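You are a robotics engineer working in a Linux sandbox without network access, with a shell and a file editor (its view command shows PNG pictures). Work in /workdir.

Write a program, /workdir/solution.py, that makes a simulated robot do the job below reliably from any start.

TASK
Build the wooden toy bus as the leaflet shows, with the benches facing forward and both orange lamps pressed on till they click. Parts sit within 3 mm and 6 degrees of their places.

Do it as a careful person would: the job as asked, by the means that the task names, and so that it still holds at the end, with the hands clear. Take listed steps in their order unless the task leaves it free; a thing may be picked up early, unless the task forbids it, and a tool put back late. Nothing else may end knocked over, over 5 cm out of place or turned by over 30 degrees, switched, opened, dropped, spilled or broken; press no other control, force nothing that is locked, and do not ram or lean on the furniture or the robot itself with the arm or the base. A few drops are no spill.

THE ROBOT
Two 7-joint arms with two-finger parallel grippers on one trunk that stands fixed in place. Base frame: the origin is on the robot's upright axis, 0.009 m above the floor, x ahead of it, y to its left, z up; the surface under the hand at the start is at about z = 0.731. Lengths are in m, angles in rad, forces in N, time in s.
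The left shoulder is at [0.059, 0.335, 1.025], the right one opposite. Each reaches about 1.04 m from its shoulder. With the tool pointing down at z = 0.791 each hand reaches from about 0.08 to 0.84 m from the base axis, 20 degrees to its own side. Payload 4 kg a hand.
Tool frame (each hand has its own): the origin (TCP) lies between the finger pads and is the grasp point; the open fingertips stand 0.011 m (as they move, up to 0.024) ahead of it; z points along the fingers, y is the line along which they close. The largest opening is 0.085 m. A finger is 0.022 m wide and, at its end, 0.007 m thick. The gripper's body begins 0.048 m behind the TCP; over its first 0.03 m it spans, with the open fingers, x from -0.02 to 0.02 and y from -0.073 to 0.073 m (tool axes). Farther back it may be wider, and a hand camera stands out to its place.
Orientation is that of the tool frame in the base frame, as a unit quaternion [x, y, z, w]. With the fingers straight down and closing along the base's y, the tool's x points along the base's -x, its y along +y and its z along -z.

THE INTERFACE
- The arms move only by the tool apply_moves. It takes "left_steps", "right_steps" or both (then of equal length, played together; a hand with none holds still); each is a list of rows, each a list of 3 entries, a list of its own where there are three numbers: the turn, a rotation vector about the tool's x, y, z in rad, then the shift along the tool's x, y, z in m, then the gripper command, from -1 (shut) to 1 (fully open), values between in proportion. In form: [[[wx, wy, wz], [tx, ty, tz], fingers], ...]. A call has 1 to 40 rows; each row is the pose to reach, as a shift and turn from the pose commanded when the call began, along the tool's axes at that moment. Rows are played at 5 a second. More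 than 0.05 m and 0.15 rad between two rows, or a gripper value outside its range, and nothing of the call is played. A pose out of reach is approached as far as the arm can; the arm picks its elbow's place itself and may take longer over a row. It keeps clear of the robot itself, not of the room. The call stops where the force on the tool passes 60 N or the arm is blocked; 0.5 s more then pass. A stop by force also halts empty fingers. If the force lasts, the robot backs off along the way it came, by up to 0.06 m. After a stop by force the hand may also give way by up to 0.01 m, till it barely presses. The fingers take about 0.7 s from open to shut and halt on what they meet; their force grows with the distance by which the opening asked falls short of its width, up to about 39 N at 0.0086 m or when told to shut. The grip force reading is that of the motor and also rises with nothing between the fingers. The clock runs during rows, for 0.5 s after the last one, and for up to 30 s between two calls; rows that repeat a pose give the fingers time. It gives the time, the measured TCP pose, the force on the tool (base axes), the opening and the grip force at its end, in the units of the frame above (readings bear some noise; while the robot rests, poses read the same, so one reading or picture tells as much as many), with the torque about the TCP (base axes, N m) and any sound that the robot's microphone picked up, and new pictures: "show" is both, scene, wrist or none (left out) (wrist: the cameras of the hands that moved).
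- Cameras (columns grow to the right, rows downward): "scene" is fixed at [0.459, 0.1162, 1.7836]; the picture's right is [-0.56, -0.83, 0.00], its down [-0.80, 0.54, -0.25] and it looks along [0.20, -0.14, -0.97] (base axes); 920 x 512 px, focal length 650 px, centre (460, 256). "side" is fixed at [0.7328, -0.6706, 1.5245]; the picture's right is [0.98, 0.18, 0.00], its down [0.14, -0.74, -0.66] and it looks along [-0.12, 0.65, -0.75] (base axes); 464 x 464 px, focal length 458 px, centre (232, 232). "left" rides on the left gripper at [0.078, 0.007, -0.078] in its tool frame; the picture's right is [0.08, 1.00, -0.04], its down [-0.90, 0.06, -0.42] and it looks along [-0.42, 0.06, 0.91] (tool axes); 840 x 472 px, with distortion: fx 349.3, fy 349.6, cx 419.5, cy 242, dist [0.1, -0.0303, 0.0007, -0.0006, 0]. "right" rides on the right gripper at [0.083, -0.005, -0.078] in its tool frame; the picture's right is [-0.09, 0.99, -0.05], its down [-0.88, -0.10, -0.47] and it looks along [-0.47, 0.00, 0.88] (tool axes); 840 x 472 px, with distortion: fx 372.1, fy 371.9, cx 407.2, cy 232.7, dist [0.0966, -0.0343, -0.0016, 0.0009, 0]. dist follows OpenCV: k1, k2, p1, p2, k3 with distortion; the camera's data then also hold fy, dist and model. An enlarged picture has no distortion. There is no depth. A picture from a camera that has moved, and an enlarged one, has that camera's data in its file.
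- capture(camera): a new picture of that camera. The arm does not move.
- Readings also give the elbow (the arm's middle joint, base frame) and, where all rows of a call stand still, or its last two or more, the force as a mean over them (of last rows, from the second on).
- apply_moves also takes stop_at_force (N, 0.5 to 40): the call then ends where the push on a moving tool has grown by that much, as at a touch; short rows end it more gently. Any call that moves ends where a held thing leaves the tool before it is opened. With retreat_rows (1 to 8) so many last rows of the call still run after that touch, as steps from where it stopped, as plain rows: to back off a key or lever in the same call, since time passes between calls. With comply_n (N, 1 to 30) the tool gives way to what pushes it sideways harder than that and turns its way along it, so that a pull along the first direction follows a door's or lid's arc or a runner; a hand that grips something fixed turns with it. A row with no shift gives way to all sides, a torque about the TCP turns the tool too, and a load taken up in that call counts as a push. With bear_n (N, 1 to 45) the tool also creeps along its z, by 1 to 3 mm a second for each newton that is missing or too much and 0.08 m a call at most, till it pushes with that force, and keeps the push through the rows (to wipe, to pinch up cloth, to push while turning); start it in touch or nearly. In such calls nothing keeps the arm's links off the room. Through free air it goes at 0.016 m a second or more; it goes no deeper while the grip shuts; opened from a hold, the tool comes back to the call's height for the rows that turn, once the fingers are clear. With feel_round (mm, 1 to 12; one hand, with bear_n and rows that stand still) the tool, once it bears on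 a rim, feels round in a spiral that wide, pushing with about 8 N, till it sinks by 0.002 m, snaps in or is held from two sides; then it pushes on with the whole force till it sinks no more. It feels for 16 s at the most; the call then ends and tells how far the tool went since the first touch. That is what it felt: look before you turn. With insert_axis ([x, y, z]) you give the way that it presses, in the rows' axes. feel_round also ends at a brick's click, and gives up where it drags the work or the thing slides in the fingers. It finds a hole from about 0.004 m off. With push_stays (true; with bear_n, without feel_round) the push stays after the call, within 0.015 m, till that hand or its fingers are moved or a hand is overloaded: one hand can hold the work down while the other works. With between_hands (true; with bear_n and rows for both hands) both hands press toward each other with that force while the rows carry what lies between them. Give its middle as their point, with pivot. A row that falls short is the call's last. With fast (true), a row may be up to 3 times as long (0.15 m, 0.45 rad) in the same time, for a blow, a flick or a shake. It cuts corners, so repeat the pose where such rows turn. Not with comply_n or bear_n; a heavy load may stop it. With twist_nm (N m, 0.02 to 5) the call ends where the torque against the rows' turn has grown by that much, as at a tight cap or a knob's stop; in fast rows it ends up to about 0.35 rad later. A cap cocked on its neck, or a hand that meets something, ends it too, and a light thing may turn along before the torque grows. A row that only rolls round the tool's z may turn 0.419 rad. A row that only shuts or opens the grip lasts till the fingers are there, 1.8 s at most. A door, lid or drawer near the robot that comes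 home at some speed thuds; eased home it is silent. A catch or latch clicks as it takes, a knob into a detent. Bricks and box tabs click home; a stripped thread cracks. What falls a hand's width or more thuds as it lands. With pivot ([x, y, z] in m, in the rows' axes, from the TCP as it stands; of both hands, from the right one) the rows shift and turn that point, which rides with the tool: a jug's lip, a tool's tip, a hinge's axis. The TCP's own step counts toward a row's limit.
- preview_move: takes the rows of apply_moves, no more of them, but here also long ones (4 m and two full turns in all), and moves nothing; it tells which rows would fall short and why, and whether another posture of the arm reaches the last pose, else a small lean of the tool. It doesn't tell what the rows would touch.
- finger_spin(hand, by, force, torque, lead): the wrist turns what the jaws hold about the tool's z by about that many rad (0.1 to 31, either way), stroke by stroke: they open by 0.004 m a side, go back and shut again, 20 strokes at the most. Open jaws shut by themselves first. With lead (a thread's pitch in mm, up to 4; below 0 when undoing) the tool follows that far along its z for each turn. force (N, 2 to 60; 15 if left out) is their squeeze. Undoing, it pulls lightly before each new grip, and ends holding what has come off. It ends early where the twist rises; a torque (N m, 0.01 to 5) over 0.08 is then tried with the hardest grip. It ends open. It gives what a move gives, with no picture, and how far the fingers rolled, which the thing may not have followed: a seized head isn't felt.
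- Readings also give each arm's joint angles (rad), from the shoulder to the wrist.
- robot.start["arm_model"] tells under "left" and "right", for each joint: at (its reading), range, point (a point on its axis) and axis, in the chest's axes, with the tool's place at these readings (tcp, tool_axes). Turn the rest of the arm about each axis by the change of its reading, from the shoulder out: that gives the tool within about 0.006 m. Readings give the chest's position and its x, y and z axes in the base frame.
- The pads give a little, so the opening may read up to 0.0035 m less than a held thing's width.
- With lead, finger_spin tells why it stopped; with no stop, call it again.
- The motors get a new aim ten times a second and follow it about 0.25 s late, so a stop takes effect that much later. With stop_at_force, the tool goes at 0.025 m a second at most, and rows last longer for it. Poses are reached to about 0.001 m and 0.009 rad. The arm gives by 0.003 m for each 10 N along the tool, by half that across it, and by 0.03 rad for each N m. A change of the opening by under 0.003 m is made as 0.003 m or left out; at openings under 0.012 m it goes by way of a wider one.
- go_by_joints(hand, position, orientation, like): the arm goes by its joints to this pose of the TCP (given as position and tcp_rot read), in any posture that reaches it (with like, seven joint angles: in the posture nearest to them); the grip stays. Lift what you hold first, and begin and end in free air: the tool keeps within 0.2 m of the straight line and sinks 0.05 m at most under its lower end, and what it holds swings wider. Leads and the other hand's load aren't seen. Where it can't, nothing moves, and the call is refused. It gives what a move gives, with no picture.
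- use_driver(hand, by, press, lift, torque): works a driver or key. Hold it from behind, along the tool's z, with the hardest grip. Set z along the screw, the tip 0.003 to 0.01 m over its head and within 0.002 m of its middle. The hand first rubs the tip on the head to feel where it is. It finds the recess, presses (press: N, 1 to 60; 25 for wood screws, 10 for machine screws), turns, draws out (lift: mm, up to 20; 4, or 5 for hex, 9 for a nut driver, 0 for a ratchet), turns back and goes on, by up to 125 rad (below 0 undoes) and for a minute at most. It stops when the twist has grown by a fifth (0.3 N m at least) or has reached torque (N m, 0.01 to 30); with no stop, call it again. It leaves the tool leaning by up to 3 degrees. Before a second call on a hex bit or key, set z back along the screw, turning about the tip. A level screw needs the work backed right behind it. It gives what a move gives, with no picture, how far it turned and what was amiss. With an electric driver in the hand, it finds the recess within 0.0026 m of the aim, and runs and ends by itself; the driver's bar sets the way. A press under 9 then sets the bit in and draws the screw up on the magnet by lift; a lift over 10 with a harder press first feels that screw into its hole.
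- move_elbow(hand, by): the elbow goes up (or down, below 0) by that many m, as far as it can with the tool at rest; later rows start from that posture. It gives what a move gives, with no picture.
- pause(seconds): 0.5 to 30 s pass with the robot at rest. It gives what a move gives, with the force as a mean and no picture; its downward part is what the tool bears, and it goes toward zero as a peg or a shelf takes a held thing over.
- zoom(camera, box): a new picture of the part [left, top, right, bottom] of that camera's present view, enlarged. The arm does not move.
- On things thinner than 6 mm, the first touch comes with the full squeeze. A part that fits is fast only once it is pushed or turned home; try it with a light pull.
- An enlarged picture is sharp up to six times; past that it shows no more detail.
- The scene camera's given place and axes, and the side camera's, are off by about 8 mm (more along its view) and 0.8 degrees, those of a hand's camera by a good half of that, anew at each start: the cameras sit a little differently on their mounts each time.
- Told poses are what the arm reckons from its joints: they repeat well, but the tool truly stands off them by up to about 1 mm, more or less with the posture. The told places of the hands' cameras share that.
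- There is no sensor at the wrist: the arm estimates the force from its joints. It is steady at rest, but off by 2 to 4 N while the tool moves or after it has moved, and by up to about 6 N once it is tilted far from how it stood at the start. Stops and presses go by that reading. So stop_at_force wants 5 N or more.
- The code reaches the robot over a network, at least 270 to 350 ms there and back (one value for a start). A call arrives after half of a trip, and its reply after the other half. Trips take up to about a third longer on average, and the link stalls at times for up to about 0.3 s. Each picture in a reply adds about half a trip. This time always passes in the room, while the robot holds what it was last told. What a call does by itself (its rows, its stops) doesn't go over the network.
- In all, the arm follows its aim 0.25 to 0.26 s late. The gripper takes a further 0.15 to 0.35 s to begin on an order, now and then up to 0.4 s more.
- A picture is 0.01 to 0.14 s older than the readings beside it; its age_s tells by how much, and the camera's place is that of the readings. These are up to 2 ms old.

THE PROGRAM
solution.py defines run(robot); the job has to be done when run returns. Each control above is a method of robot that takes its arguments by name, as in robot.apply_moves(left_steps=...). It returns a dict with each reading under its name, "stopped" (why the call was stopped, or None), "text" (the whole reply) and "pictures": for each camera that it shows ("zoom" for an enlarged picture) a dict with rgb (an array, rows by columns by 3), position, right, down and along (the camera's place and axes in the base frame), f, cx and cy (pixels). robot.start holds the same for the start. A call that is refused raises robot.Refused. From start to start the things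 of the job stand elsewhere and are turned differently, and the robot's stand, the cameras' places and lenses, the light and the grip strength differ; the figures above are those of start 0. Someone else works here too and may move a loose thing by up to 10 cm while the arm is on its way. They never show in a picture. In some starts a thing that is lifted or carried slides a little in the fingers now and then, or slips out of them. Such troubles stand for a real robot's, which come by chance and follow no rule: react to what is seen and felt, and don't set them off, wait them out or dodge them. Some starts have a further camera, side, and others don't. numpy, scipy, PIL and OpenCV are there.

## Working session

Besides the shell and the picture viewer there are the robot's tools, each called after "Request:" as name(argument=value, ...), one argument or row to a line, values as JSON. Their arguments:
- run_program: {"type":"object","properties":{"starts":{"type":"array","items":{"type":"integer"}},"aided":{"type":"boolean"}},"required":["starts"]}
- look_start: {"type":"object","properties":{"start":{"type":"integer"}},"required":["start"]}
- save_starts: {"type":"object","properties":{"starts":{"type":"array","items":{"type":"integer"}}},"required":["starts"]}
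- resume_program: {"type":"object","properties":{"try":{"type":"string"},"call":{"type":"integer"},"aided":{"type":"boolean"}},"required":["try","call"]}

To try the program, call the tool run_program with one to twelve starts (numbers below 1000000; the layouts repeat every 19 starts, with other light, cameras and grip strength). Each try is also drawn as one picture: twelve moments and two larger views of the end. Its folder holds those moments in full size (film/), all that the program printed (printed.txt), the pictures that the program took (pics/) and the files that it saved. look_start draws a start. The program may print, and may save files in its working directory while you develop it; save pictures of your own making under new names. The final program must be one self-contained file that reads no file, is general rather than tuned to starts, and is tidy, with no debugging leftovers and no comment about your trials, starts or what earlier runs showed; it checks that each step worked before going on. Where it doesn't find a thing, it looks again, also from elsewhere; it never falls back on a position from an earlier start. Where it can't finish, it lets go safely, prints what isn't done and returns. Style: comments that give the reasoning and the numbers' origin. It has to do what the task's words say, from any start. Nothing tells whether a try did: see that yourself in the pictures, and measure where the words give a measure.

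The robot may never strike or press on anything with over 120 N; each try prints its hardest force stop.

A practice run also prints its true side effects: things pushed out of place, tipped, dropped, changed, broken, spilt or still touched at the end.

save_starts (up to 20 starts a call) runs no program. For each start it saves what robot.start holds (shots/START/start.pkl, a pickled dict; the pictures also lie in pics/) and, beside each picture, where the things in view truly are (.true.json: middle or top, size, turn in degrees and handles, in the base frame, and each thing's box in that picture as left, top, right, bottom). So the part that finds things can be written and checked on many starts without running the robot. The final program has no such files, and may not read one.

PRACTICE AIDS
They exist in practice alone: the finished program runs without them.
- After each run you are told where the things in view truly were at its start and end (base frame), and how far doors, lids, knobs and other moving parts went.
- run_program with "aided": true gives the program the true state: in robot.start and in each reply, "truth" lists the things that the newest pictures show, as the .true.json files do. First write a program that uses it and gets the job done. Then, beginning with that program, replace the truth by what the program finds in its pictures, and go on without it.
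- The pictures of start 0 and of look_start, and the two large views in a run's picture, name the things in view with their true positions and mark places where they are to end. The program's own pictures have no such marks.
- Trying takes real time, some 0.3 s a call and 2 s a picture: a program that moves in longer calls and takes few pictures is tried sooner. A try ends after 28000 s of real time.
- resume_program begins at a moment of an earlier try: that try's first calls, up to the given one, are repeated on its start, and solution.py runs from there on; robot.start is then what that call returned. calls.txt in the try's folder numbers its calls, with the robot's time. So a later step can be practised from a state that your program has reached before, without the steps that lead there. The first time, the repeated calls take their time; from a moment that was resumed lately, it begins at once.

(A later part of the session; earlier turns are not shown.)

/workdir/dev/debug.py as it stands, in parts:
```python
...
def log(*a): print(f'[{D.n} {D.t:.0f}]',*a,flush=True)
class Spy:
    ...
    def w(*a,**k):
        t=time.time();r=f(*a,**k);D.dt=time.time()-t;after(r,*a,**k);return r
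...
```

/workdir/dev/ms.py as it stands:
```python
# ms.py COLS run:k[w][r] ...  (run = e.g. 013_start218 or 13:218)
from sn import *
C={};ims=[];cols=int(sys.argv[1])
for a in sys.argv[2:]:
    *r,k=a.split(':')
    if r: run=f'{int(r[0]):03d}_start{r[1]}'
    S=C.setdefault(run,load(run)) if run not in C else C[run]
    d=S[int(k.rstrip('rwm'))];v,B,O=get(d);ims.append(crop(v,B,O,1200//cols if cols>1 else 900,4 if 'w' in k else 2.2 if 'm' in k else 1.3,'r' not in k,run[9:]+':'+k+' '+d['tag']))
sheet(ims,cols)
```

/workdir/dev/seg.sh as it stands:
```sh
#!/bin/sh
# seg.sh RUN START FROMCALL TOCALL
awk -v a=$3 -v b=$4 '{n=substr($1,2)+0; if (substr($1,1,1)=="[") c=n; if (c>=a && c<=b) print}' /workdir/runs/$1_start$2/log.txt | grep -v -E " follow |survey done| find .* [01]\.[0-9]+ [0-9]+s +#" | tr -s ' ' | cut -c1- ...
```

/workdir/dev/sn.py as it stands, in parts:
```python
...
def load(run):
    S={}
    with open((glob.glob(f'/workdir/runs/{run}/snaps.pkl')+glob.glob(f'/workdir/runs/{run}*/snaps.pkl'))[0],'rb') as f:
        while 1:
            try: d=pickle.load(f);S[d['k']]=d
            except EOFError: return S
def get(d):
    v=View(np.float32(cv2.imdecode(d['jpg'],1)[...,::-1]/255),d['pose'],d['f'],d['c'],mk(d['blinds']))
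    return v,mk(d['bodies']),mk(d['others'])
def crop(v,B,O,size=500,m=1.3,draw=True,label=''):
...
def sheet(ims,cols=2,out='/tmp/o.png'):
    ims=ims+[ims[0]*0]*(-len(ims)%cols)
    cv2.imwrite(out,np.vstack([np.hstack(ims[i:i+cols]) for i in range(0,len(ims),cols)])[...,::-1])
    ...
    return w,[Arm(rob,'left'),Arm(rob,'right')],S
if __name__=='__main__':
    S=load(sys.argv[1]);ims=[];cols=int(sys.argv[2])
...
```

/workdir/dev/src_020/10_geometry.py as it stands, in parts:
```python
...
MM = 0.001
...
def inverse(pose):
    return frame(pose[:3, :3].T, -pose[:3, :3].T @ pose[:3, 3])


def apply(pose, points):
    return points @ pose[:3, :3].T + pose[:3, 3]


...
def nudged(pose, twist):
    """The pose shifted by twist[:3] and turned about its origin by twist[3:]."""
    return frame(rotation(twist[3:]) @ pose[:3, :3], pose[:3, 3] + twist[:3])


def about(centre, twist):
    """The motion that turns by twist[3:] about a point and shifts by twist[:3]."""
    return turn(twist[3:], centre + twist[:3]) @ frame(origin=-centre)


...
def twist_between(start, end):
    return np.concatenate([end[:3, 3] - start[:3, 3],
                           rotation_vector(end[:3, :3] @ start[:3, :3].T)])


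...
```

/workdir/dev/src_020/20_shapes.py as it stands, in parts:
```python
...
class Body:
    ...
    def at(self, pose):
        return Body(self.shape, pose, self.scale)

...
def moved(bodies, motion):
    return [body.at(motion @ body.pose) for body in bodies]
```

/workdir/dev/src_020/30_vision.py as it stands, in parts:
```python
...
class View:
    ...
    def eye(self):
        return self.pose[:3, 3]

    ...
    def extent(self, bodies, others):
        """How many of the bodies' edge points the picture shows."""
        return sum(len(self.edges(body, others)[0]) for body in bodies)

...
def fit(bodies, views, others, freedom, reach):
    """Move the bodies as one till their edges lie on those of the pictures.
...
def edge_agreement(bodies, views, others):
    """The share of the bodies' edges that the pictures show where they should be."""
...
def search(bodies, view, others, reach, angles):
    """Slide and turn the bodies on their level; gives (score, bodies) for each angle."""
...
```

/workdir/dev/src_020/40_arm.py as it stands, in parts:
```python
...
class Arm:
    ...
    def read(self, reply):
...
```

```bash
cd /workdir; timeout 200 python3 dev/ms.py 3 20:410:129w 134w 135 136 137r 148w; sed -n '/^def roof/,/^def /p' src/25_models.py; sed -n '/^class Part/,/^def /p' src/25_models.py; grep -n "Hold = " -B3 -A3 src/25_models.py; sed -n '/^PARTS/,$p' src/25_models.py
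```

```text
def roof_shape():
    """The board with its rails and luggage pegs, and the slots for ladder, panels and sign."""
    rails = [box("blue", 157, 8, 8, 24, y=y, bevel=1.5) for y in (46, -46)]
    pegs = [Block("wood", [oblong(side, side, z, x) for side, z in ((10, 8), (10, 15.2), (6.6, 18.2))])
            for x in LUGGAGE_PLACES]
    slots = ((-110, 34.7), (-91, 40.7), (91, 40.7), (109, 30.5))
    return Shape([box("yellow", 246, 100, 0, 8, bevel=0.5), *rails, *pegs],
                 [(oblong(8.8, wide, 8, x), Z) for x, wide in slots])


# Where to pinch a part: the point, the closing axis, the width there, how far the fingertips
# pass the point, and a cost that ranks the holds.
Hold = collections.namedtuple("Hold", "point axis width bite cost", defaults=[0])
ROUND = 24  # A round part is tried in steps of 15 degrees.


class Part:
    """A kind of part: its shape, and how it is handled.

    turns: in how many ways, turned about z, it fits its seat and looks the same.
    depth: how far it slides onto its pegs or into its slot.
    rests: the directions in it that can point down where it lies loose, the usual one first.
    """

    def __init__(self, shape, turns, depth, rests, holds):
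        self.shape, self.turns, self.depth = shape, turns, depth * MM
        self.rests, self.holds = unit(np.array(rests, float)), holds

    def alike(self, pose):
        return [pose @ turn(2 * np.pi * i / self.turns * Z) for i in range(self.turns)]

    def nearest_alike(self, pose, other):
        """Of the part's like positions at pose, the one that is turned least from the other."""
        if self.turns > 2:
            return pose @ turn(heading(inverse(pose) @ other) * Z)
        return max(self.alike(pose), key=lambda like: like[:3, 0] @ other[:3, 0])

    def lying(self, rest, level, scale):
        """The part on that side on a level surface, its middle over the origin."""
        body = Body(self.shape, tipped(rest), scale)
        return body.at(shifted(body.pose, (*-body.middle[:2], level - body.corners()[:, 2].min())))


def bench(colour):
def roof():
    # It is wider than the fingers open, so it is held across its two middle pegs or by a rail.
    return Part(roof_shape(), turns=1, depth=12, rests=[-Z],
                holds=[Hold((-3, 0, 13), X, 50, 3.5),
                       *(Hold((0, y, 17), Y, 8, 7, 0.3) for y in (46, -46))])


def drum():
class Part:
    """A kind of part: its shape, and how it is handled.

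    turns: in how many ways, turned about z, it fits its seat and looks the same.
    depth: how far it slides onto its pegs or into its slot.
    rests: the directions in it that can point down where it lies loose, the usual one first.
    """

    def __init__(self, shape, turns, depth, rests, holds):
        self.shape, self.turns, self.depth = shape, turns, depth * MM
        self.rests, self.holds = unit(np.array(rests, float)), holds

    def alike(self, pose):
        return [pose @ turn(2 * np.pi * i / self.turns * Z) for i in range(self.turns)]

    def nearest_alike(self, pose, other):
        """Of the part's like positions at pose, the one that is turned least from the other."""
        if self.turns > 2:
            return pose @ turn(heading(inverse(pose) @ other) * Z)
        return max(self.alike(pose), key=lambda like: like[:3, 0] @ other[:3, 0])

    def lying(self, rest, level, scale):
        """The part on that side on a level surface, its middle over the origin."""
        body = Body(self.shape, tipped(rest), scale)
        return body.at(shifted(body.pose, (*-body.middle[:2], level - body.corners()[:, 2].min())))


def bench(colour):
54-
55-# Where to pinch a part: the point, the closing axis, the width there, how far the fingertips
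56-# pass the point, and a cost that ranks the holds.
57:Hold = collections.namedtuple("Hold", "point axis width bite cost", defaults=[0])
58-ROUND = 24  # A round part is tried in steps of 15 degrees.
59-
60-
PARTS = {
    **{colour + " bench": bench(colour) for colour in ("red", "yellow", "blue", "green")},
    "left lamp": LAMP, "right lamp": LAMP, "bonnet": bonnet(), "grille": grille(),
    "back panel": panel("green", 60, on_both_faces(circle(66, 0), 0, 8, 40)),
    "windscreen": panel("white", 50, WINDOWS),
    "roof": roof(), "drum": drum(), "trunk": trunk(), "bale": bale(), "churn": churn(),
    "ladder": ladder(), "sign": sign(),
}

# The steps 2 to 8 as the kit's leaflet prints them, each part with its seat on the chassis.
BENCHES = ("green bench", "red bench", "blue bench", "yellow bench")
LUGGAGE = ("drum", "trunk", "bale", "churn")
ROOF_X, ROOF_TOP = -41, 88
SEATS = {
    **{name: (x, 0, 0) for name, x in zip(BENCHES, BENCH_PLACES)},
    "left lamp": LAMP_PLACES[0], "right lamp": LAMP_PLACES[1],
    "grille": (130, 0, 0), "bonnet": (90, 0, 0),
    "back panel": (-132, 0, 0), "windscreen": (50, 0, 0),
    "roof": (ROOF_X, 0, 80),
    **{name: (ROOF_X + x, 0, ROOF_TOP) for name, x in zip(LUGGAGE, LUGGAGE_PLACES)},
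    "ladder": (ROOF_X - 110, 0, ROOF_TOP), "sign": (ROOF_X + 109, 0, ROOF_TOP),
}


def fingertip(opening):
    """How far the tips stand ahead of the TCP: each finger swings on a link of 57.5 mm."""
    return np.sqrt(0.0575 ** 2 - (opening / 2 - 0.0057) ** 2) - 0.033


def pads(opening_mm):
    """The two finger pads: 22 x 37.5 x 6.5 mm, their corners rounded by 5.4 mm."""
    inner, tip = opening_mm / 2, fingertip(opening_mm * MM) / MM
    half = [(11, tip - 37.5), *((5.6 + 5.4 * np.cos(a), tip - 5.4 + 5.4 * np.sin(a))
                                for a in np.linspace(0, np.pi / 2, 5))]
    outline = half + [(-x, z) for x, z in half[::-1]]
    return [prism("black", outline, 1, way * inner, way * (inner + 6.5)) for way in (1, -1)]


@functools.cache
def hand_shape(opening_mm):
    """Fingers, body, camera and wrist in the tool frame, traced from pictures of the hand."""
    inner, tip = opening_mm / 2, fingertip(opening_mm * MM) / MM
    links = [(inner, tip - 37), (inner + 15, tip - 37), (inner + 33, tip - 45),
             (66 + opening_mm / 16, -61 - opening_mm / 3), (40, -100), (0, -80)]
    links = np.array(links)[ConvexHull(links).vertices]
    blocks = [*pads(opening_mm), box("black", 40, 50, -102, -48),
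              box("black", 26, 36, -122, -83, x=-43), box("black", 44, 42, -130, -78, x=82),
              box("white", 44, 96, -170, -135, x=58), turned("white", [(76, -101), (94, -355)])]
    for way in (1, -1):
        blocks += [box("black", 15, 7.5, tip - 38, tip - 6, y=way * (inner + 10.25)),
                   prism("black", links * (way, 1), 0, -18, 18)]
    return Shape(blocks, spacing=8 * MM)


OPEN_PADS = Shape(pads(85.2), spacing=1.5 * MM)


def hand(pose, opening):
    return Body(hand_shape(round(opening / MM)), pose)
```

View /tmp/o.png

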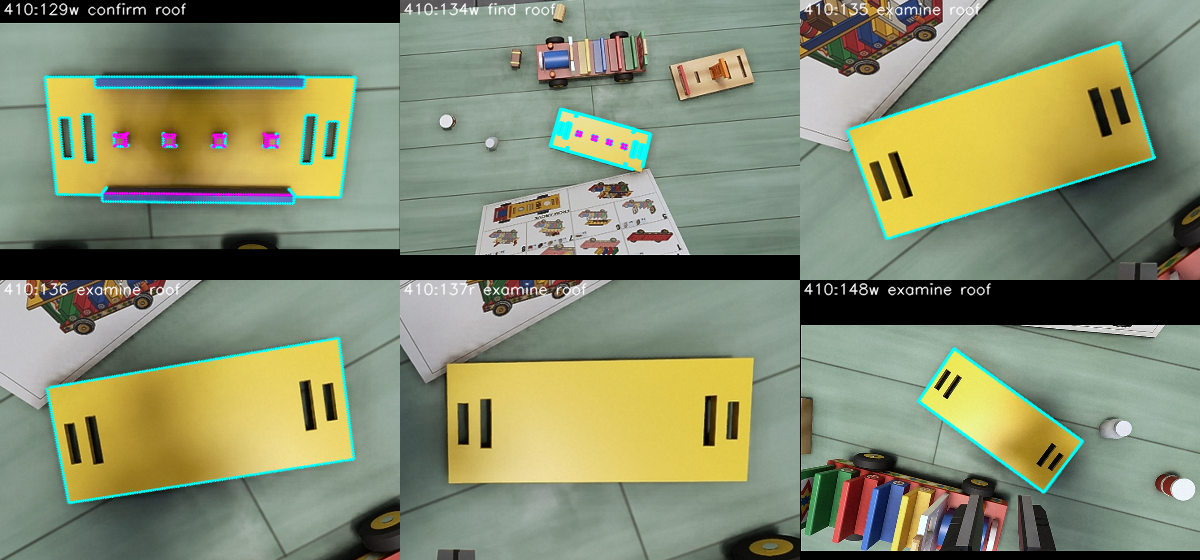

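```bash
cd /workdir && n=$(grep -n "held thing left" runs/020_start411/log.txt | head -1 | cut -d: -f1); sed -n "$((n-6)),$((n+22))p" runs/020_start411/log.txt | cut -c1-230 | tr -s ' '; echo; grep -B4 "have shifted" runs/020_start400/log.txt | cut -c1-150 | tr -s ' '; echo; grep -B4 -A7 "did not close" runs/020_start404/log.txt | cut -c1-150 | tr -s ' '; cat src/40_arm.py | sed -n '/def update\|def note\|def read/,$p' | head -150
```

```text
[403 864] PROBE roof False False 0.19 0.08 3
[403 864] plan roof right 0.3 w48 o64 lean 0/0 8s
[407 874] confirm 0.98/0.98 #111
[407 874] plan roof right 0.2 w48 o64 lean 0/0 0s
[409 878] near [ 0. -0.1 0. 0.3 1.2 0.2] 0.98 #112
[410 882] guarded True [-0.1 0.2 0.1 0.7 -0. -1.5] [0.0, 0.7, -1.0]
[412 886] > apply_moves {} stopped in row 5 (right hand): the held thing left the tool; the commanded pose is now the measured one
Looking again: the right arm was stopped (stopped in row 5 (right hand): the held thing left the tool; the commanded pose is now the measured one).
[420 894] follow chassis [ 0.1 -0.1 -0. 0.6 -0.7 -0.2] 0.75 #113
[420 894] follow rack [-1. 1.6 0.2 0. -0.2 0.8] 0.72 #114
[420 894] find roof 0.86 1s [ 735.1 -189.1 749.1] #115
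[420 894] survey done 12s
[426 907] EXAMINE roof True flat [ 735.1 -189.1 749.3] 0.94 [ 735. -189.7 748.9] [-0. -0. -1.] 3s true #116 #117 #118
[426 907] plan roof right 0.3 w48 o64 lean 0/0 0s
[430 917] confirm 0.98/0.98 #119
[430 917] plan roof right 0.2 w48 o64 lean 0/0 0s
[432 922] near [ 0.2 -0. -0.2 -0.3 0.4 -0.4] 0.96 #120
[433 926] guarded True [-0.1 0.5 -0.2 -2.1 -2.4 -0.2] [-0.5, 0.5, -0.3]
[435 930] picked width 48.4 48.4
[438 933] grip [-0.3 0.1 0.2 1.3 -6.5 -2. ] 0.97 #121
[438 933] follow chassis [ 0.2 0.4 -0.3 0.2 -2. -3.9] 0.66 #122
[440 936] grip [ 0.1 -0.1 -0.2 -0.6 1.3 0.5] 0.98 #123
[440 936] follow chassis [-0. 0.3 -0. -0.4 -0.4 -0.8] 0.65 #124
[441 941] guarded True [ 0.2 0.3 -0.3 3.4 3.2 3.8] [-0.2, 1.6, -2.2]
[442 942] guarded True [0.2 0.2 0.2 3.4 3.2 3.8] [-0.3, 1.5, -2.0]
[443 946] guarded True [0.3 0.1 0.3 3.4 3.2 3.8] [0.0, 1.5, -2.0]
[447 951] follow chassis [-0.2 -0.2 -0.3 0.5 -0.6 -1.8] 0.60 #125
[447 951] seated True [ 0.3 0.3 0.4 -2.1 -1.4 4.8] 0.76/0.76 #126
[447 951] MOUNTED roof wall 1152 cpu 126

[607 1231] grip [ -0.6 0.4 -0.5 -5. -68.4 2.2] 0.83 #169
[607 1231] follow roof [ 0.7 0.1 0.3 1.1 -0.3 1.2] 0.90 #170
[609 1234] grip [ -4.8 -0.3 3.7 0.9 -336.9 -3. ] 0.85 #171
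[609 1234] follow roof [-0.1 -0.1 -0.1 2.2 -1.3 -0.8] 0.72 #172
Looking again: things have shifted since the move was planned.
[610 1238] plan ladder left 4.0 w8 o0 lean -/31 0s
[614 1244] grip [ 1.9 0.5 -0.9 -0. 143.6 1.1] 0.82 #173
[614 1244] follow roof [-0.3 0.1 -0.2 -0. 0.7 -0.3] 0.83 #174
Looking again: things have shifted since the move was planned.
[615 1247] plan ladder left 3.9 w8 o0 lean -/22 0s
[617 1248] grip [ -3.1 -0. -7.5 -2.6 -147.4 -5. ] 0.77 #175
[617 1248] follow roof [ 0.2 0.2 0.3 -0.1 -0.5 -0.6] 0.82 #176
Looking again: things have shifted since the move was planned.

[34 117] confirm 0.85/0.85 #3
[34 117] plan green bench left 0.0 w8 o24 lean 0/0 0s
[36 120] near [-0.1 0. -0.2 -0.1 -0.1 -0.8] 0.89 #4
[37 124] guarded True [-0.5 -0.2 0. 2.1 2.3 1.7] [-0.4, -0.6, 0.8]
Looking again: the fingers did not close on the green bench as they should.
[46 135] follow chassis [ 0. 0. 0. -0.2 -0.1 -0. ] 0.75 #5
[46 135] follow rack [-0. 0.1 0. 0.2 -0.6 -0.1] 0.75 #6
[46 135] find roof 0.99 1s [ 699.3 -134.2 752.7] #7
[46 135] survey done 15s
[52 149] EXAMINE green bench True flat [547.5 218.6 762.7] 0.88 [547.6 219.1 761.8] [ 0. -0. -1.] 9s true #8 #9 #10
[52 149] plan green bench left 0.1 w8 o24 lean 0/0 0s
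[56 160] confirm 0.89/0.89 #11
    def read(self, reply):
        side = self.side
        self.reply = reply
        self.pose = frame(Rotation.from_quat(reply[side + "_tcp_rot"]).as_matrix(),
                          reply[side + "_position"])
        self.joints = np.array(reply[side + "_joint angles"])
        self.width = reply[side + "_grip_width"]
        self.clicked |= bool(re.search("heard:.*(snap|click)", reply["text"]))

    def forward(self, joints):
        """The tool's pose, and a point and the direction of each joint's axis."""
        spin, shift, points, axes = np.eye(3), np.zeros(3), [], []
        for point, axis, angle in zip(self.points, self.axes, joints - self.reference):
            points.append(spin @ point + shift)
            axes.append(spin @ axis)
            spin = spin @ rotation(axis * angle)
            shift = points[-1] - spin @ point
        return frame(spin, shift) @ self.tool, np.array(points), np.array(axes)

    def slack(self, joints):
        return min((joints - self.limits[:, 0]).min(), (self.limits[:, 1] - joints).min())

    def crowded(self, elbow):
        """Whether the elbow would be over the trunk."""
        return max(elbow[0], elbow[1] * np.sign(self.shoulder[1])) < 0.15

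    def stretch(self, pose):
        return length(apply(pose, self.wrist) - self.shoulder)

    def postures(self, pose):
        """Joint angles with the elbow up that reach the pose, the roomiest first."""
        upright, _, axes = self.forward(np.zeros(7))
        signs = np.sign(axes.sum(axis=1))  # Upright, the axes lie along z, y, z, y, z, y, z.
        wrist = apply(pose, self.wrist)
        bearing = np.arctan2(*(wrist - self.shoulder)[1::-1])
        found = []
        for swivel in (0, -0.5, 0.5, -1, 1):
            joints = np.array([signs[0] * bearing, 0.7, swivel, 1.3, 0, 0, 0])
            free = [0, 1, 3]
            for _ in range(9):
                tool, points, axes = self.forward(joints)
                miss = wrist - apply(tool, self.wrist)
                if length(miss) < 0.5 * MM:
                    break
                rates = np.cross(axes[free], points[5] - points[free]).T
                joints[free] += np.clip(np.linalg.lstsq(rates, miss, rcond=1e-3)[0], -0.6, 0.6)
            if length(miss) >= 0.5 * MM or self.crowded(points[3]):
                continue
            spin = upright[:3, :3] @ tool[:3, :3].T @ pose[:3, :3] @ upright[:3, :3].T
            roll, bend = np.arctan2(spin[1, 2], spin[0, 2]), np.arccos(np.clip(spin[2, 2], -1, 1))
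            last = heading(rotation(-bend * Y) @ rotation(-roll * Z) @ spin)
            found.append(np.concatenate([joints[:4], signs[4:] * (roll, bend, last)]))
        found = [joints for joints in found if self.slack(joints) > 0.1]
        return sorted(found, key=lambda q: 0.2 * abs(q[2]) + 0.1 * abs(q[4])
                      - min(self.slack(q), 0.6))

    def rehearse(self, joints, path):
        """The postures along a path, or None where it runs into a joint's end.

        Rows move the joints as little as they can, which the pseudo-inverse reproduces.
        """
        postures = []
        for pose in path:
            before = joints
            for _ in range(2):
                tool, points, axes = self.forward(joints)
                rates = np.vstack([np.cross(axes, tool[:3, 3] - points).T, axes.T])
                joints = joints + rates.T @ np.linalg.solve(
                    rates @ rates.T + 1e-5 * np.eye(6), twist_between(tool, pose))
            jerk = np.abs(joints - before).max()
            if self.slack(joints) < 0.06 or jerk > 0.6 or self.crowded(points[3]):
                return None
            postures.append(joints)
        return postures

    def play(self, path, **options):
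        """Go through the poses; False where the robot stopped or fell short."""
        fingers = 2 * min(self.opening / WIDEST, 1) - 1
        for begin in range(0, len(path), 40):
            poses = path[begin:begin + 40]
            steps = [inverse(self.aim) @ pose for pose in poses]
            rows = [[rotation_vector(step).tolist(), step[:3, 3].tolist(), float(fingers)]
                    for step in steps]
            self.read(self.robot.apply_moves(**{self.side + "_steps": rows}, **options))
            if self.reply["stopped"] or "out of reach" in self.reply["text"]:
                self.aim, self.readings = self.pose, 0
                return False
            # Rows count from the commanded pose, which is not told. After a stop it is taken as
            # the mean of the readings since, as each of them is off by about 0.4 mm.
            self.readings += 1
            self.aim = nudged(poses[-1], twist_between(poses[-1], self.pose) / self.readings)
        return True

    def go(self, path):
        if not self.play(path):
            raise Setback(f"the {self.side} arm was stopped ({self.reply['stopped']})")

    def wipe(self, path, force, **options):
        """Go through the poses while pushing down with that force."""
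        self.play(path, bear_n=force, insert_axis=(-self.aim[2, :3]).tolist(), **options)
        self.aim, self.readings = self.pose, 0

    def bear_down(self, force):
        """Push down for 1.5 s, giving way sideways so that nothing jams."""
        self.wipe([self.aim] * 8, force, comply_n=2)

    def set_opening(self, opening):
        self.opening = opening
        self.play([self.aim] * 3)

    def swing(self, pose, joints):
        """Go by joints; False where the robot finds no way."""
        try:
            self.read(self.robot.go_by_joints(
                hand=self.side, position=pose[:3, 3].tolist(), like=joints.tolist(),
                orientation=Rotation.from_matrix(pose[:3, :3]).as_quat().tolist()))
        except self.robot.Refused:
            return False
        if self.reply["stopped"]:
            self.aim, self.readings = self.pose, 0
            raise Setback(f"the {self.side} arm was stopped ({self.reply['stopped']})")
        self.aim, self.readings = pose, 20
        return True

    def rise(self):
        """Go back up the route on which the hand came down, slowly at first."""
        higher = [pose for pose in self.way_back if pose[2, 3] > self.aim[2, 3] + 5 * MM]
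        if higher:
            self.go(straight(self.aim, higher[0], 0.008) + higher[1:])
        self.way_back = []
```

```bash
cd /workdir && n=$(grep -n "passed its lim" runs/020_start411/log.txt | head -1 | cut -d: -f1); sed -n "$((n-8)),$((n+14))p" runs/020_start411/log.txt | cut -c1-260 | tr -s ' '; echo; python3 - <<'E'
import glob,re,collections
C=collections.Counter();n=0
for f in sorted(glob.glob('runs/0*/log.txt')):
    L=open(f).read().split('\n')
    if any('DROP' in l for l in L): continue
    n+=1;last=None
    for i,l in enumerate(L):
        m=re.search(r'\] plan (.*) (left|right) \S+ (w\d+)',l)
        if m: last=m[1]+' '+m[3]
        if l.startswith('[') and 'held thing left' in l: C[last]+=1
print(n,C)
E
```

```text
[486 1015] PROBE drum True True 0.87 0.82 3
[492 1025] seated False [ -5.1 1.5 -0.2 -11.3 -22.9 -10.4] LOST #138
[492 1025] PROBE trunk False False -0.02 0.20 3
[492 1025] plan trunk right 0.4 w46 o62 lean 0/0 1s
[496 1038] confirm 0.93/0.93 #139
[496 1038] plan trunk right 0.2 w46 o62 lean 0/0 0s
[498 1042] near [-0.1 -0.1 0. 0. -0. 1.4] 0.93 #140
[499 1045] guarded True [-0.3 0. -0.2 -0.9 -1.2 -1.6] [-0.9, 1.0, -0.3]
[501 1049] > apply_moves {} stops so far: 1, the hardest at 60 N / stopped in row 4 (right hand): the force on the tool passed its limit at 60 N (the readings are from after the stop); the commanded pose is now the measured one
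Looking again: the right arm was stopped (stopped in row 4 (right hand): the force on the tool passed its limit at 60 N (the readings are from after the stop); the commanded pose is now the measured one).
[502 1051] > apply_moves {} stops so far: 1, the hardest at 60 N
[503 1053] > apply_moves {} stops so far: 1, the hardest at 60 N
[504 1062] > go_by_joints {} stops so far: 1, the hardest at 60 N
[509 1062] follow chassis [-1.3 -0.1 0.5 0.5 3.3 -2.9] 0.77 #141
[509 1062] follow rack [-0.2 0.3 0.2 -0.5 0. 3.6] 0.72 #142
[509 1062] find trunk 0.92 1s [ 718.8 -348.8 753.4] #143
[509 1062] survey done 16s
[510 1070] > go_by_joints {} stops so far: 1, the hardest at 60 N
[512 1072] > apply_moves {} stops so far: 1, the hardest at 60 N
[514 1074] > apply_moves {} stops so far: 1, the hardest at 60 N
[515 1074] EXAMINE trunk True flat [ 718.4 -348.7 753.3] 0.90 [ 718.4 -348.7 753.5] [-0. -0. -1.] 7s true #144 #145 #146
[515 1074] plan trunk right 0.5 w46 o62 lean 0/0 0s
[516 1081] > apply_moves {} stops so far: 1, the hardest at 60 N

35 Counter({'blue bench w9': 1, 'roof w49': 1, 'churn w30': 1, 'green bench w8': 1, 'roof w47': 1, 'sign w80': 1, 'bonnet w42': 1, 'roof w46': 1, 'roof w48': 1})
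```

```bash
cd /workdir && python3 - <<'E'
import glob,re,collections
for f in sorted(glob.glob('runs/0*/log.txt')):
    L=open(f).read().split('\n');last=None
    for i,l in enumerate(L):
        m=re.search(r'\] plan (.*) (left|right) \S+ (w\d+)',l)
        if m: last=m[1]+' '+m[3];pl=l
        if last and last.startswith('roof'):
            if last in('roof w8','roof w7') and (' grip' in l or 'seated' in l): print(f[5:-8],pl[-18:],re.sub(' +',' ',l))
            if l.startswith('[') and 'held thing left' in l: print('SLIP',f[5:-8],last,l[:60],[x[:40] for x in L[i-2:i] if 'DROP' in x])
print('slides')
S=[]
for f in sorted(glob.glob('runs/01[3-9]*/log.txt')+glob.glob('runs/02*/log.txt')):
    for l in open(f):
        m=re.search(r'\] plan (.*) (left|right) \S+ (w\d+)',l)
        if m: last=m[1]+' '+m[3]
        m=re.search(r' grip \[(.*)\] (\S+)',l)
        if m:
            v=[float(x) for x in m[1].split()]
            if abs(v[2])>2.5 and float(m[2])>.7: S.append(f'{last} {v[0]},{v[2]},{v[4]:.0f}')
print(' | '.join(S))
E
```

```text
011_start205 8 o24 lean 0/0  0s [243 609] grip [-0.1 0.2 0.6 -2.7 5. 3.1] 0.95 #86
011_start205 w8 o0 lean -/0  0s [253 653] grip [ 0.1 0. 0.5 -2.1 0.3 0.1] 0.95 #90
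011_start205 w8 o0 lean -/1  0s [263 685] grip [-0. 0.1 0.2 -1.6 -1.2 0.2] 0.94 #94
011_start205 w8 o0 lean -/1  0s [273 719] grip [-0.1 -0. -0.2 -0.8 0.8 -0. ] 0.95 #98
011_start205 w8 o0 lean -/1  0s [283 753] grip [ 0.1 -0. 0.1 -0.8 -1.6 1.3] 0.95 #102
011_start205 w8 o0 lean -/1  0s [293 799] grip [-0.1 -0.1 -0.3 -0.5 2.7 -0.9] 0.95 #106
013_start209 ean 15/15 RELAY 0s [317 784] grip [0.3 0.6 0.3 1.7 4.2 0.7] 0.93 #96
013_start209 8 o24 lean 0/0  0s [346 834] grip [-0.1 0.5 -0. -0.5 7.9 -1.8] 0.92 #104
013_start209 8 o24 lean 0/0  0s [351 842] grip [ 0. 0.1 0.3 -3.9 -0.8 1.1] 0.95 #106
013_start209 8 o24 lean 0/0  0s [358 854] seated True [-0.1 0. 0.1 2.2 0.3 0.1] 0.86/0.86 #109
SLIP 013_start217 roof w49 [276 606]   > apply_moves {} stopped in row 6 (left hand): t []
013_start225 7 o23 lean 7/8  0s [306 707] grip [ 0.3 0.2 0.7 -6.9 -0.1 -1. ] 0.93 #97
013_start225 7 o23 lean 7/8  0s [311 714] grip [-0.2 -0.1 -0.3 3.9 0.2 -0.9] 0.91 #99
013_start225 7 o23 lean 7/8  0s [318 726] seated True [-0.7 -0.3 -0.1 4.3 0.6 -1.4] 0.59/0.59 #101
017_start305 8 o24 lean 0/0  0s [297 704] grip [-0.1 -0. 0.4 -6.7 2.2 -1.7] 0.88 #93
017_start305 8 o24 lean 0/0  0s [302 711] grip [ 0.2 0.1 -0. -1.2 1.7 1.3] 0.89 #95
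017_start305 8 o24 lean 0/0  0s [312 729] seated True [-0.2 -0.2 -0.2 -1.8 -2.4 -4.5] 0.76/0.76 #97
SLIP 017_start310 roof w47 [338 823]   > apply_moves {} stopped in row 7 (right hand):  []
017_start316 8 o24 lean 0/0  0s [284 654] grip [ 1.1 0.1 1.7 -21.8 7.7 2.3] 0.82 #96
017_start316 8 o24 lean 0/0  0s [289 662] grip [ 0.8 0.6 0.3 -3.1 1.6 1.3] 0.87 #98
017_start316 8 o24 lean 0/0  0s [296 674] seated True [-0.2 1.1 -0.9 5.8 1.5 1.8] 0.49/0.49 #100
017_start319 8 o24 lean 0/0  0s [262 673] grip [-0.2 0.1 0.1 -1.9 4.9 -2.3] 0.95 #86
017_start319 8 o24 lean 0/0  0s [267 680] grip [ 0.4 -0.3 0.2 -2.6 -1.4 1.1] 0.94 #88
017_start319 8 o24 lean 0/0  0s [274 692] seated True [-0.5 0.8 -0.7 0.6 1. -0.5] 0.55/0.55 #90
018_start19 ean 15/15 RELAY 0s [608 1335] grip [-0.4 -0.3 -0.1 0.4 -2.2 0.8] 0.96 #186
SLIP 019_start22 roof w46 [492 1313]   > apply_moves {} heard: thud / stopped in row 5 []
019_start35 7 o23 lean 9/7  0s [481 1170] grip [ 0.1 0.1 0. 0.9 4.2 -0.7] 0.95 #134
019_start35 7 o23 lean 9/7  0s [486 1177] grip [-0.7 -0.1 0.1 3.1 -2.2 1.9] 0.94 #136
019_start35 7 o23 lean 9/7  0s [493 1189] seated True [-0. -0.1 -0.7 3. 11.4 -1.8] 0.83/0.83 #138
019_start50 8 o24 lean 0/0  0s [405 1244] grip [ 2.6 0.2 2. -5.4 6.4 0.7] 0.94 #140
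019_start50 8 o24 lean 0/0  0s [410 1251] grip [ 0.3 0. -0. -0.7 2.5 -0.1] 0.95 #142
019_start50 8 o24 lean 0/0  0s [418 1266] seated True [ 0.2 0.1 -0.8 0.7 4.6 -2. ] 0.80/0.80 #144
SLIP 020_start410 roof w46 [472 980]   > apply_moves {} stopped in row 4 (left hand): t []
SLIP 020_start411 roof w48 [412 886]   > apply_moves {} stopped in row 5 (right hand):  []
slides
sign w8 -2.5,5.5,16 | bale w43 0.6,-3.3,36 | ladder w8 -0.6,2.9,-8 | grille w45 -1.8,4.3,7 | grille w44 -1.8,3.2,23 | drum w31 -0.8,4.1,8 | bale w41 -0.1,-7.1,2 | ladder w8 -0.6,7.9,6 | green bench w8 -1.6,14.4,-14 | grille w43 -2.5,6.7,7 | trunk w44 -1.5,2.8,39 | windscreen w8 -14.2,2.6,-217 | bonnet w43 -1.1,-7.4,-370 | ladder w46 -1.1,3.9,8 | sign w8 4.5,-3.3,138 | trunk w45 -1.5,2.6,22 | sign w8 -2.5,6.0,7 | green bench w9 -0.4,4.3,-7 | red bench w9 0.6,4.8,-12 | sign w8 -2.5,4.9,15 | left lamp w15 -1.7,3.4,-2 | green bench w81 0.2,3.7,37 | bale w41 -0.4,-4.8,-12 | yellow bench w9 0.1,4.4,-2 | back panel w8 -2.5,15.8,-13 | churn w28 -1.3,2.7,9 | right lamp w23 -3.1,3.3,-13 | bonnet w46 1.6,-2.7,22 | churn w21 -1.4,5.2,34 | yellow bench w9 0.1,4.2,-8 | blue bench w82 -1.8,3.8,-5 | right lamp w22 -3.3,3.5,-158 | grille w44 -0.3,3.8,-12 | yellow bench w8 -0.0,10.4,0 | windscreen w7 -1.6,12.2,-13 | windscreen w8 0.8,6.2,-42 | windscreen w8 -6.2,10.9,-45 | back panel w7 1.7,11.5,21 | back panel w8 -1.9,9.6,-11 | windscreen w7 2.0,11.4,27 | windscreen w7 -15.4,5.3,-204 | back panel w8 -1.1,13.2,-50 | blue bench w9 -0.1,6.6,-1 | back panel w8 -0.8,13.0,-41 | back panel w8 0.9,6.6,37 | windscreen w8 -0.4,12.5,11 | bale w42 -0.3,14.7,-12 | blue bench w82 -1.2,3.1,-3 | ladder w8 -4.8,3.7,-337 | ladder w8 -3.1,-7.5,-147 | red bench w8 -0.9,3.3,-14 | bonnet w42 -1.0,3.7,-76 | back panel w8 0.6,4.0,7 | trunk w22 0.0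,3.3,-3 | sign w7 -2.4,5.6,-4 | green bench w8 -0.3,2.9,3 | ladder w8 0.5,-5.1,-88 | left lamp w21 -3.3,3.1,-13
```

```bash
cd /workdir && sed -n '/^def bench/,/^PARTS/p' src/25_models.py; python3 - <<'E'
import glob,re,collections
C=collections.Counter();S=collections.Counter()
for f in sorted(glob.glob('runs/01[3-9]*/log.txt')+glob.glob('runs/02*/log.txt')):
    L=open(f).read().split('\n')
    for i,l in enumerate(L):
        m=re.search(r'\] plan (.*) (left|right) \S+ w(\d+)',l)
        if m: last=m[1].split()[-1]+' '+str(round(int(m[3])/10+.1)*10)
        if '  near ' in l: C[last]+=1
        if l.startswith('[') and ('held thing left' in l or 'passed its limit' in l) and not any('DROP' in x for x in L[i-4:i]): S[last]+=1
print({k:f'{S[k]}/{n}' for k,n in sorted(C.items())})
E
```

```text
def bench(colour):
    seat = box(colour, 28, 86, 0, 18, x=-2, bevel=0.8)
    back = box(colour, 9, 86, 18, 46, x=-11.5, bevel=2)
    badges = on_both_faces(circle(15.5, 0), 1, 86, 9)
    holes = [(circle(8.6, 0, y=y), -Z) for y in (25, -25)]
    holds = [Hold((-11.5, 0, 35), X, 9, 10), Hold((-5, 0, 14), Y, 86, 9, 1),
             *(Hold((-11.5, y, 34), X, 9, 11, 0.6) for y in (30, -30))]
    for y in (0, 30, -30):
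        holds += [Hold((4, y, 9), Z, 18, 8, 0.6), Hold((-11.5, y, 23), Z, 46, 9, 0.8),
                  Hold((-2, y, 9), X, 28, 7, 1.2)]
    # Tipped on its face, it can only be had by two opposite edges.
    holds += [Hold((-2, y, 23), unit(46 * Z - 28 * X), 52.7, 7, 1.5) for y in (0, 25, -25)]
    return Part(Shape([seat, back], badges + holes), turns=1, depth=10,
                rests=[-Z, -X, 28 * X + 19 * Z, X, Y, -Y], holds=holds)


def lamp():
    shape = Shape([turned("orange", [(16, 0), (16, 17.4), (11.3, 22.6)])],
                  [(circle(8.4, 0), -Z), (circle(11.3, 22.6), Z)], spacing=1.2 * MM)
    return Part(shape, turns=ROUND, depth=10, rests=[X, -Z, Z],
                holds=[Hold((0, 0, 12), Y, 16, 7), Hold((0, 0, 11.3), Z, 22.6, 5, 0.5)])


def bonnet():
    shape = Shape([prism("blue", arch(45.8, 22, 35.8), 0, -30.9, 30.9)],
                  [(circle(8.6, 0, x), -Z) for x in (18, -18)])
    # Beside the lamps there is no room for a finger, so the sides are held behind them.
    return Part(shape, turns=2, depth=10, rests=[-Z, Z, Y, X],
                holds=[Hold((0, 0, 21), X, 61.8, 10), Hold((-14, 0, 16), Y, 45.8, 9, 0.2)])


def grille():
    shape = Shape([prism("silver", arch(46, 24.6, 40), 0, -4, 4, bevel=0.5), tenon(30, 0, -13)],
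                  on_both_faces(oblong(38, 24.6, 0), 0, 8, 16.5))
    return Part(shape, turns=2, depth=13, rests=[X],
                holds=[Hold((0, 0, 18), Y, 46, 11), Hold((0, 0, 29), X, 8, 8)])


def panel(colour, foot, marks):
    board = box(colour, 8, 86, 0, 80, bevel=0.8)
    return Part(Shape([board, tenon(foot, 0, -13), tenon(40, 80, 92)], marks),
                turns=2, depth=13, rests=[X],
                holds=[Hold((0, 0, 72), X, 8, 11), Hold((0, 0, 62), Y, 86, 11, 1),
                       Hold((0, 0, 86), Y, 40, 4, 1.5), Hold((0, 0, 8), X, 8, 11, 1)])


def roof():
    # It is wider than the fingers open, so it is held across its two middle pegs or by a rail.
    return Part(roof_shape(), turns=1, depth=12, rests=[-Z],
                holds=[Hold((-3, 0, 13), X, 50, 3.5),
                       *(Hold((0, y, 17), Y, 8, 7, 0.3) for y in (46, -46))])


def drum():
    shape = Shape([turned("red", [(32, 0), (32, 31)]), turned("white", [(33.2, 31), (33.2, 34.3)])],
                  [(circle(14.6, 0), -Z)])
    return Part(shape, turns=ROUND, depth=10, rests=[-Z, X, Z], holds=[Hold((0, 0, 22), Y, 33, 10)])


def trunk():
    straps = [(oblong(22, 3.6, 34, y=y), Z) for y in (14, -14)]
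    shape = Shape([box("brown", 22, 47.7, 0, 33.7, bevel=1.8)], [(oblong(11.6, 11.6, 0), -Z), *straps])
    return Part(shape, turns=2, depth=10, rests=[-Z, X, Y, Z],
                holds=[Hold((0, 0, 23), X, 22, 10), Hold((0, 0, 23), Y, 48, 10, 0.1),
                       Hold((0, 0, 17), Z, 34, 9, 0.3)])


def bale():
    rings = [oblong(*size) for size in
             ((27, 40, 0), (28, 41.6, 7.5), (28, 41.6, 23), (22, 41.6, 32), (4, 44, 39))]
    shape = Shape([Block("straw", rings[:4]), Block("straw", rings[3:])], [(oblong(10.6, 10.6, 0), -Z)])
    return Part(shape, turns=2, depth=10, rests=[-Z, X, Y],
                holds=[Hold((0, 0, 18), X, 28, 9, 0.1), Hold((0, 0, 23), Y, 43, 10)])


def churn():
    profiles = [(30, 0), (30, 28), (18, 36)], [(18, 36), (18, 41)], [(22, 41), (22, 45)]
    shape = Shape([turned("silver", profile) for profile in profiles], [(circle(14.6, 0), -Z)])
    return Part(shape, turns=ROUND, depth=10, rests=[-Z, X, Z], holds=[Hold((0, 0, 20), Y, 30, 9)])


def ladder():
    gaps = [mark for i in range(5) for mark in on_both_faces(oblong(22, 11, 0), 0, 8, -11.5 - 16 * i)]
    shape = Shape([box("orange", 8, 50, 0, 18, bevel=1), tenon(34, 0, -95, "orange")], gaps)
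    return Part(shape, turns=2, depth=95, rests=[X],
                holds=[Hold((0, 0, 10), X, 8, 7.5), Hold((0, 0, 10), Y, 50, 7.5),
                       Hold((0, 0, -35), Y, 34, 7, 1)])


def sign():
    shape = Shape([box("red", 8, 80, 0, 26, bevel=1), tenon(30, 0, -8)])
    return Part(shape, turns=2, depth=8, rests=[X],
                holds=[Hold((0, 0, 16), X, 8, 10), Hold((0, 0, 14), Y, 80, 10, 0.6)])


CHASSIS = chassis_shape()
RACK = Shape([box("wood", 196, 96, 0, 20, bevel=0.5)])
RACK_PLACES = {"back panel": (-84, 0, 20), "windscreen": (-42, 0, 20), "ladder": (0, 0, 101),
               "grille": (42, 0, 20), "sign": (84, 0, 20)}  # Each slot is cut for its own part.
LEAFLET = Shape([prism("white", [(0, 0), (140, 252), (180, 0)], 1, -200, 200)], spacing=6 * MM)

LAMP = lamp()
WINDOWS = [mark for y in (19.8, -19.8) for mark in on_both_faces(oblong(32, 30, 0, y), 0, 8, 56.5)]
PARTS = {
{'bale 30': '0/2', 'bale 40': '0/49', 'bench 10': '5/226', 'bench 20': '1/10', 'bench 30': '0/2', 'bench 80': '0/18', 'bonnet 40': '1/40', 'bonnet 50': '2/17', 'bonnet 60': '1/12', 'churn 30': '3/51', 'drum 30': '0/54', 'grille 10': '0/2', 'grille 40': '0/44', 'grille 50': '0/22', 'ladder 10': '0/39', 'ladder 30': '0/4', 'ladder 50': '0/14', 'lamp 20': '0/187', 'panel 10': '0/55', 'panel 40': '0/1', 'panel 80': '0/3', 'roof 10': '0/12', 'roof 50': '5/48', 'sign 10': '0/30', 'sign 80': '1/29', 'trunk 20': '0/5', 'trunk 40': '0/6', 'trunk 50': '1/44', 'windscreen 10': '1/61', 'windscreen 40': '0/3', 'windscreen 80': '0/3'}
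```

```bash
cd /workdir && dev/seg.sh 020 400 593 650 | cut -c1-150 | grep -v "follow rack\|survey done" | head -50; timeout 200 python3 dev/ms.py 4 20:400:169 171 173 175 169wr 171wr 173wr 177
```

```text
[595 1207] seated False [ -0.1 -0.1 2.7 -1.8 -57.5 -22.6] LOST #165
[595 1207] PROBE ladder False False 0.21 0.31 3
[595 1207] plan ladder left 1.1 w8 o24 lean 8/7 5s
[599 1216] confirm 0.93/0.93 #167
[599 1216] plan ladder left 1.0 w8 o24 lean 8/7 2s
[601 1221] near [0. 0.2 0.1 0.2 2.9 7.4] 0.93 #168
[602 1224] guarded True [ 0.2 0.4 -0.2 0.8 -0.5 2.3] [0.0, 2.1, 2.5]
[604 1229] picked width 7.6 7.6
[607 1231] grip [ -0.6 0.4 -0.5 -5. -68.4 2.2] 0.83 #169
[609 1234] grip [ -4.8 -0.3 3.7 0.9 -336.9 -3. ] 0.85 #171
Looking again: things have shifted since the move was planned.
[610 1238] plan ladder left 4.0 w8 o0 lean -/31 0s
[614 1244] grip [ 1.9 0.5 -0.9 -0. 143.6 1.1] 0.82 #173
Looking again: things have shifted since the move was planned.
[615 1247] plan ladder left 3.9 w8 o0 lean -/22 0s
[617 1248] grip [ -3.1 -0. -7.5 -2.6 -147.4 -5. ] 0.77 #175
Looking again: things have shifted since the move was planned.
[621 1273] > apply_moves {'stop_at_force': 8} stopped in row 31 (left hand): the force on the tool changed by as much as was asked; the commanded pose
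[621 1273] guarded False [-0. -0.2 90.5 0. 2. 4. ] [-0.9, 1.5, 0.8]
[635 1310] EXAMINE ladder True askew [632. 351.3 769.4] 0.86 [633.4 339.5 798.3] [ 0. -0. -1.] 55s true #181 #182 #183
[635 1310] plan ladder left 1.1 w8 o24 lean 8/7 0s
[639 1344] confirm 0.94/0.94 #184
[639 1344] plan ladder left 1.1 w8 o24 lean 8/7 2s
[641 1348] near [-0.1 -0. 0. -2.2 -1.3 -0.1] 0.91 #185
[642 1351] guarded True [ 0.1 -0.1 -0.5 0.2 2.4 -2.1] [-0.6, 2.7, 1.2]
[644 1356] picked width 7.6 7.6
[647 1361] grip [-0.2 -0.1 -0. 3.6 -7.2 -2.2] 0.74 #186
[649 1364] grip [-0. 0.1 -0. -2.5 0.2 -2.7] 0.83 #188
[650 1366] guarded True [ 0.3 -0.3 -0.8 -4.2 1. 3.3] [-0.4, 1.2, 2.6]
```

View /tmp/o.png

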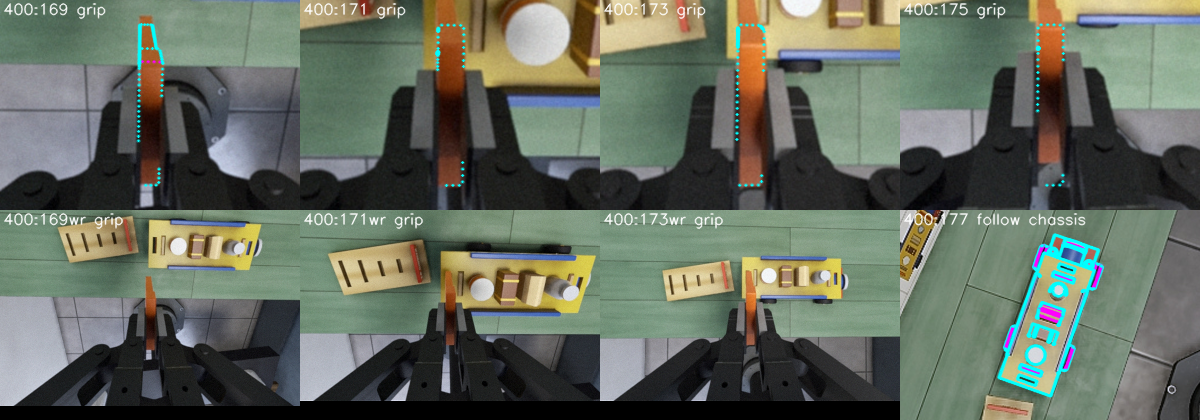

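```bash
cd /workdir && sed -n '/^def twist_between/,/^def about/p;/^def nudged/,/^def /p' src/10_geometry.py; cat > dev/gr.py <<'E'
from sn import *
def cases(pat):
    for f in sorted(glob.glob(f'/workdir/runs/{pat}/log.txt')):
        S=None;first=False
        for l in open(f):
            if 'picked width' in l: first=True
            m=re.search(r' grip \[(.*)\] (\S+) #(\d+)',l)
            if m and first:
                first=False;S=S or load(f.split('/')[-2]+'/');v,B,O=get(S[int(m[3])]);t=np.array(m[1].split(),float)*MM
                tool=v.blinds[0].pose;v.blinds=v.blinds[:1]
                yield f.split('/')[-2].replace('_start',':')+':'+m[3],v,B[0].at(tool@nudged(inverse(tool)@B[0].pose,-t)),B[0],tool,O,t
if __name__=='__main__':
    np.set_printoptions(precision=1,suppress=True)
    for tag,view,body,res,tool,others,t in cases('020_start400'):
        if not tag.endswith(':169'): continue
        axes, pinch = tool[:3, :3], apply(tool, 0.014 * Z)
        ways = np.kron(np.eye(2), axes);ways[:3, 3:] = np.cross(axes.T, body.middle - pinch).T
        found = fit([body], [view], others, ways * (*[0.5 * MM] * 3, 0.01, 0.02, 0.01), 3 * MM)
        R=[found];print(edge_agreement(found,[view],others),view.extent(found,others))
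        for sag, swivel in itertools.product((0, 0.006, 0.012, -0.006), (0, 0.15, -0.15, 0.35, -0.35)):
            guess = moved([body], about(pinch, np.concatenate([sag * axes[:, 2], swivel * axes[:, 1]])))
            found = fit(guess, [view], others, ways * (3 * MM, 0.5 * MM, 3 * MM, 0.01, 0.08, 0.01), 5 * MM)
            print(sag,swivel,round(edge_agreement(found,[view],others),2),view.extent(found,others),twist_between(inverse(tool)@body.pose,inverse(tool)@found[0].pose)*1e3);R.append(found)
        sheet([crop(view,[body],others,600,1.1),crop(view,R[0],others,600,1.1),crop(view,R[6],others,600,1.1),crop(view,[body],others,600,1.1,False)],2)
E
timeout 300 python3 dev/gr.py
```

```text
def nudged(pose, twist):
    """The pose shifted by twist[:3] and turned about its origin by twist[3:]."""
    return frame(rotation(twist[3:]) @ pose[:3, :3], pose[:3, 3] + twist[:3])


def about(centre, twist):
def twist_between(start, end):
    return np.concatenate([end[:3, 3] - start[:3, 3],
                           rotation_vector(end[:3, :3] @ start[:3, :3].T)])


def length(vectors):
    return np.linalg.norm(vectors, axis=-1)


def unit(vectors):
    return vectors / (length(vectors)[..., None] + 1e-12)


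def heading(pose):
    return np.arctan2(pose[1, 0], pose[0, 0])


def straight(start, end, step=0.04, swing=0.13):
    """Poses from start (left out) to end, within a row's limits (0.05 m, 0.15 rad)."""
    twist = twist_between(start, end)
    count = int(max(length(twist[:3]) / step, length(twist[3:]) / swing)) + 1
    return [nudged(start, twist * i / count) for i in range(1, count + 1)]


def lattice(*steps):
    """All points that have one of the given values in each coordinate."""
    return np.array(list(itertools.product(*steps)))


def camera_pose(picture):
    axes = np.column_stack([picture["right"], picture["down"], picture["along"]])
    return frame(Rotation.from_matrix(axes).as_matrix(), picture["position"])


class Setback(Exception):
    """A step did not work out; the caller looks again and tries anew."""


class NoWay(Setback):
    """The arm cannot get to a pose from where it is."""


class Impasse(Exception):
    """The job cannot be finished."""


0.6611004191869495 136
0 0 0.67 136 [-0.4  0.2 -0.5 -0.4 -7.5  0.7]
0 0.15 0.49 144 [  0.9   0.4  -1.8  -4.5 128.5  -1.8]
0 -0.15 0.83 137 [ -0.7   0.4  -0.4  -4.7 -69.2   2.1]
0 0.35 0.36 147 [  3.9   0.3  -0.3  -3.7 352.7   0.6]
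0 -0.35 0.44 37 [  -3.4   -0.    -0.2    4.6 -360.1    6.4]
0.006 0 0.71 140 [ -0.9   0.2   5.5  -2.8 -27.   -0.3]
0.006 0.15 0.42 147 [  0.5   0.4   5.1  -4.8 107.   -1.3]
0.006 -0.15 0.77 137 [ -1.6   0.4   3.9  -5.9 -67.6   1.4]
0.006 0.35 0.39 153 [  3.9   0.4   5.   -2.9 345.9   0.2]
0.006 -0.35 0.38 86 [  -4.4    0.2    4.3    0.1 -348.4    1.2]
0.012 0 0.59 140 [ -1.9   0.4  12.   -3.2 -42.3   2.4]
0.012 0.15 0.38 148 [ 0.   0.3 11.3 -5.4 90.1 -1.4]
0.012 -0.15 0.67 140 [ -0.1   0.2  11.8  -4.9 -64.   -0.4]
0.012 0.35 0.26 155 [  2.9   0.4  11.2  -4.1 329.9  -3.5]
0.012 -0.35 0.56 93 [  -6.7    0.1   11.5    0.2 -426.9    8. ]
-0.006 0 0.66 135 [ 0.7  0.1 -5.7  0.6  2.  -0. ]
-0.006 0.15 0.48 142 [  2.3   0.3  -4.5  -4.1 123.    0.3]
-0.006 -0.15 0.8 136 [  0.1   0.4  -6.4  -5.9 -69.5   2.1]
-0.006 0.35 0.37 142 [  3.5   0.3  -7.1  -3.3 331.4  -0.6]
-0.006 -0.35 0.5 79 [   0.     0.1   -5.7   -0.1 -332.5    1.7]
```

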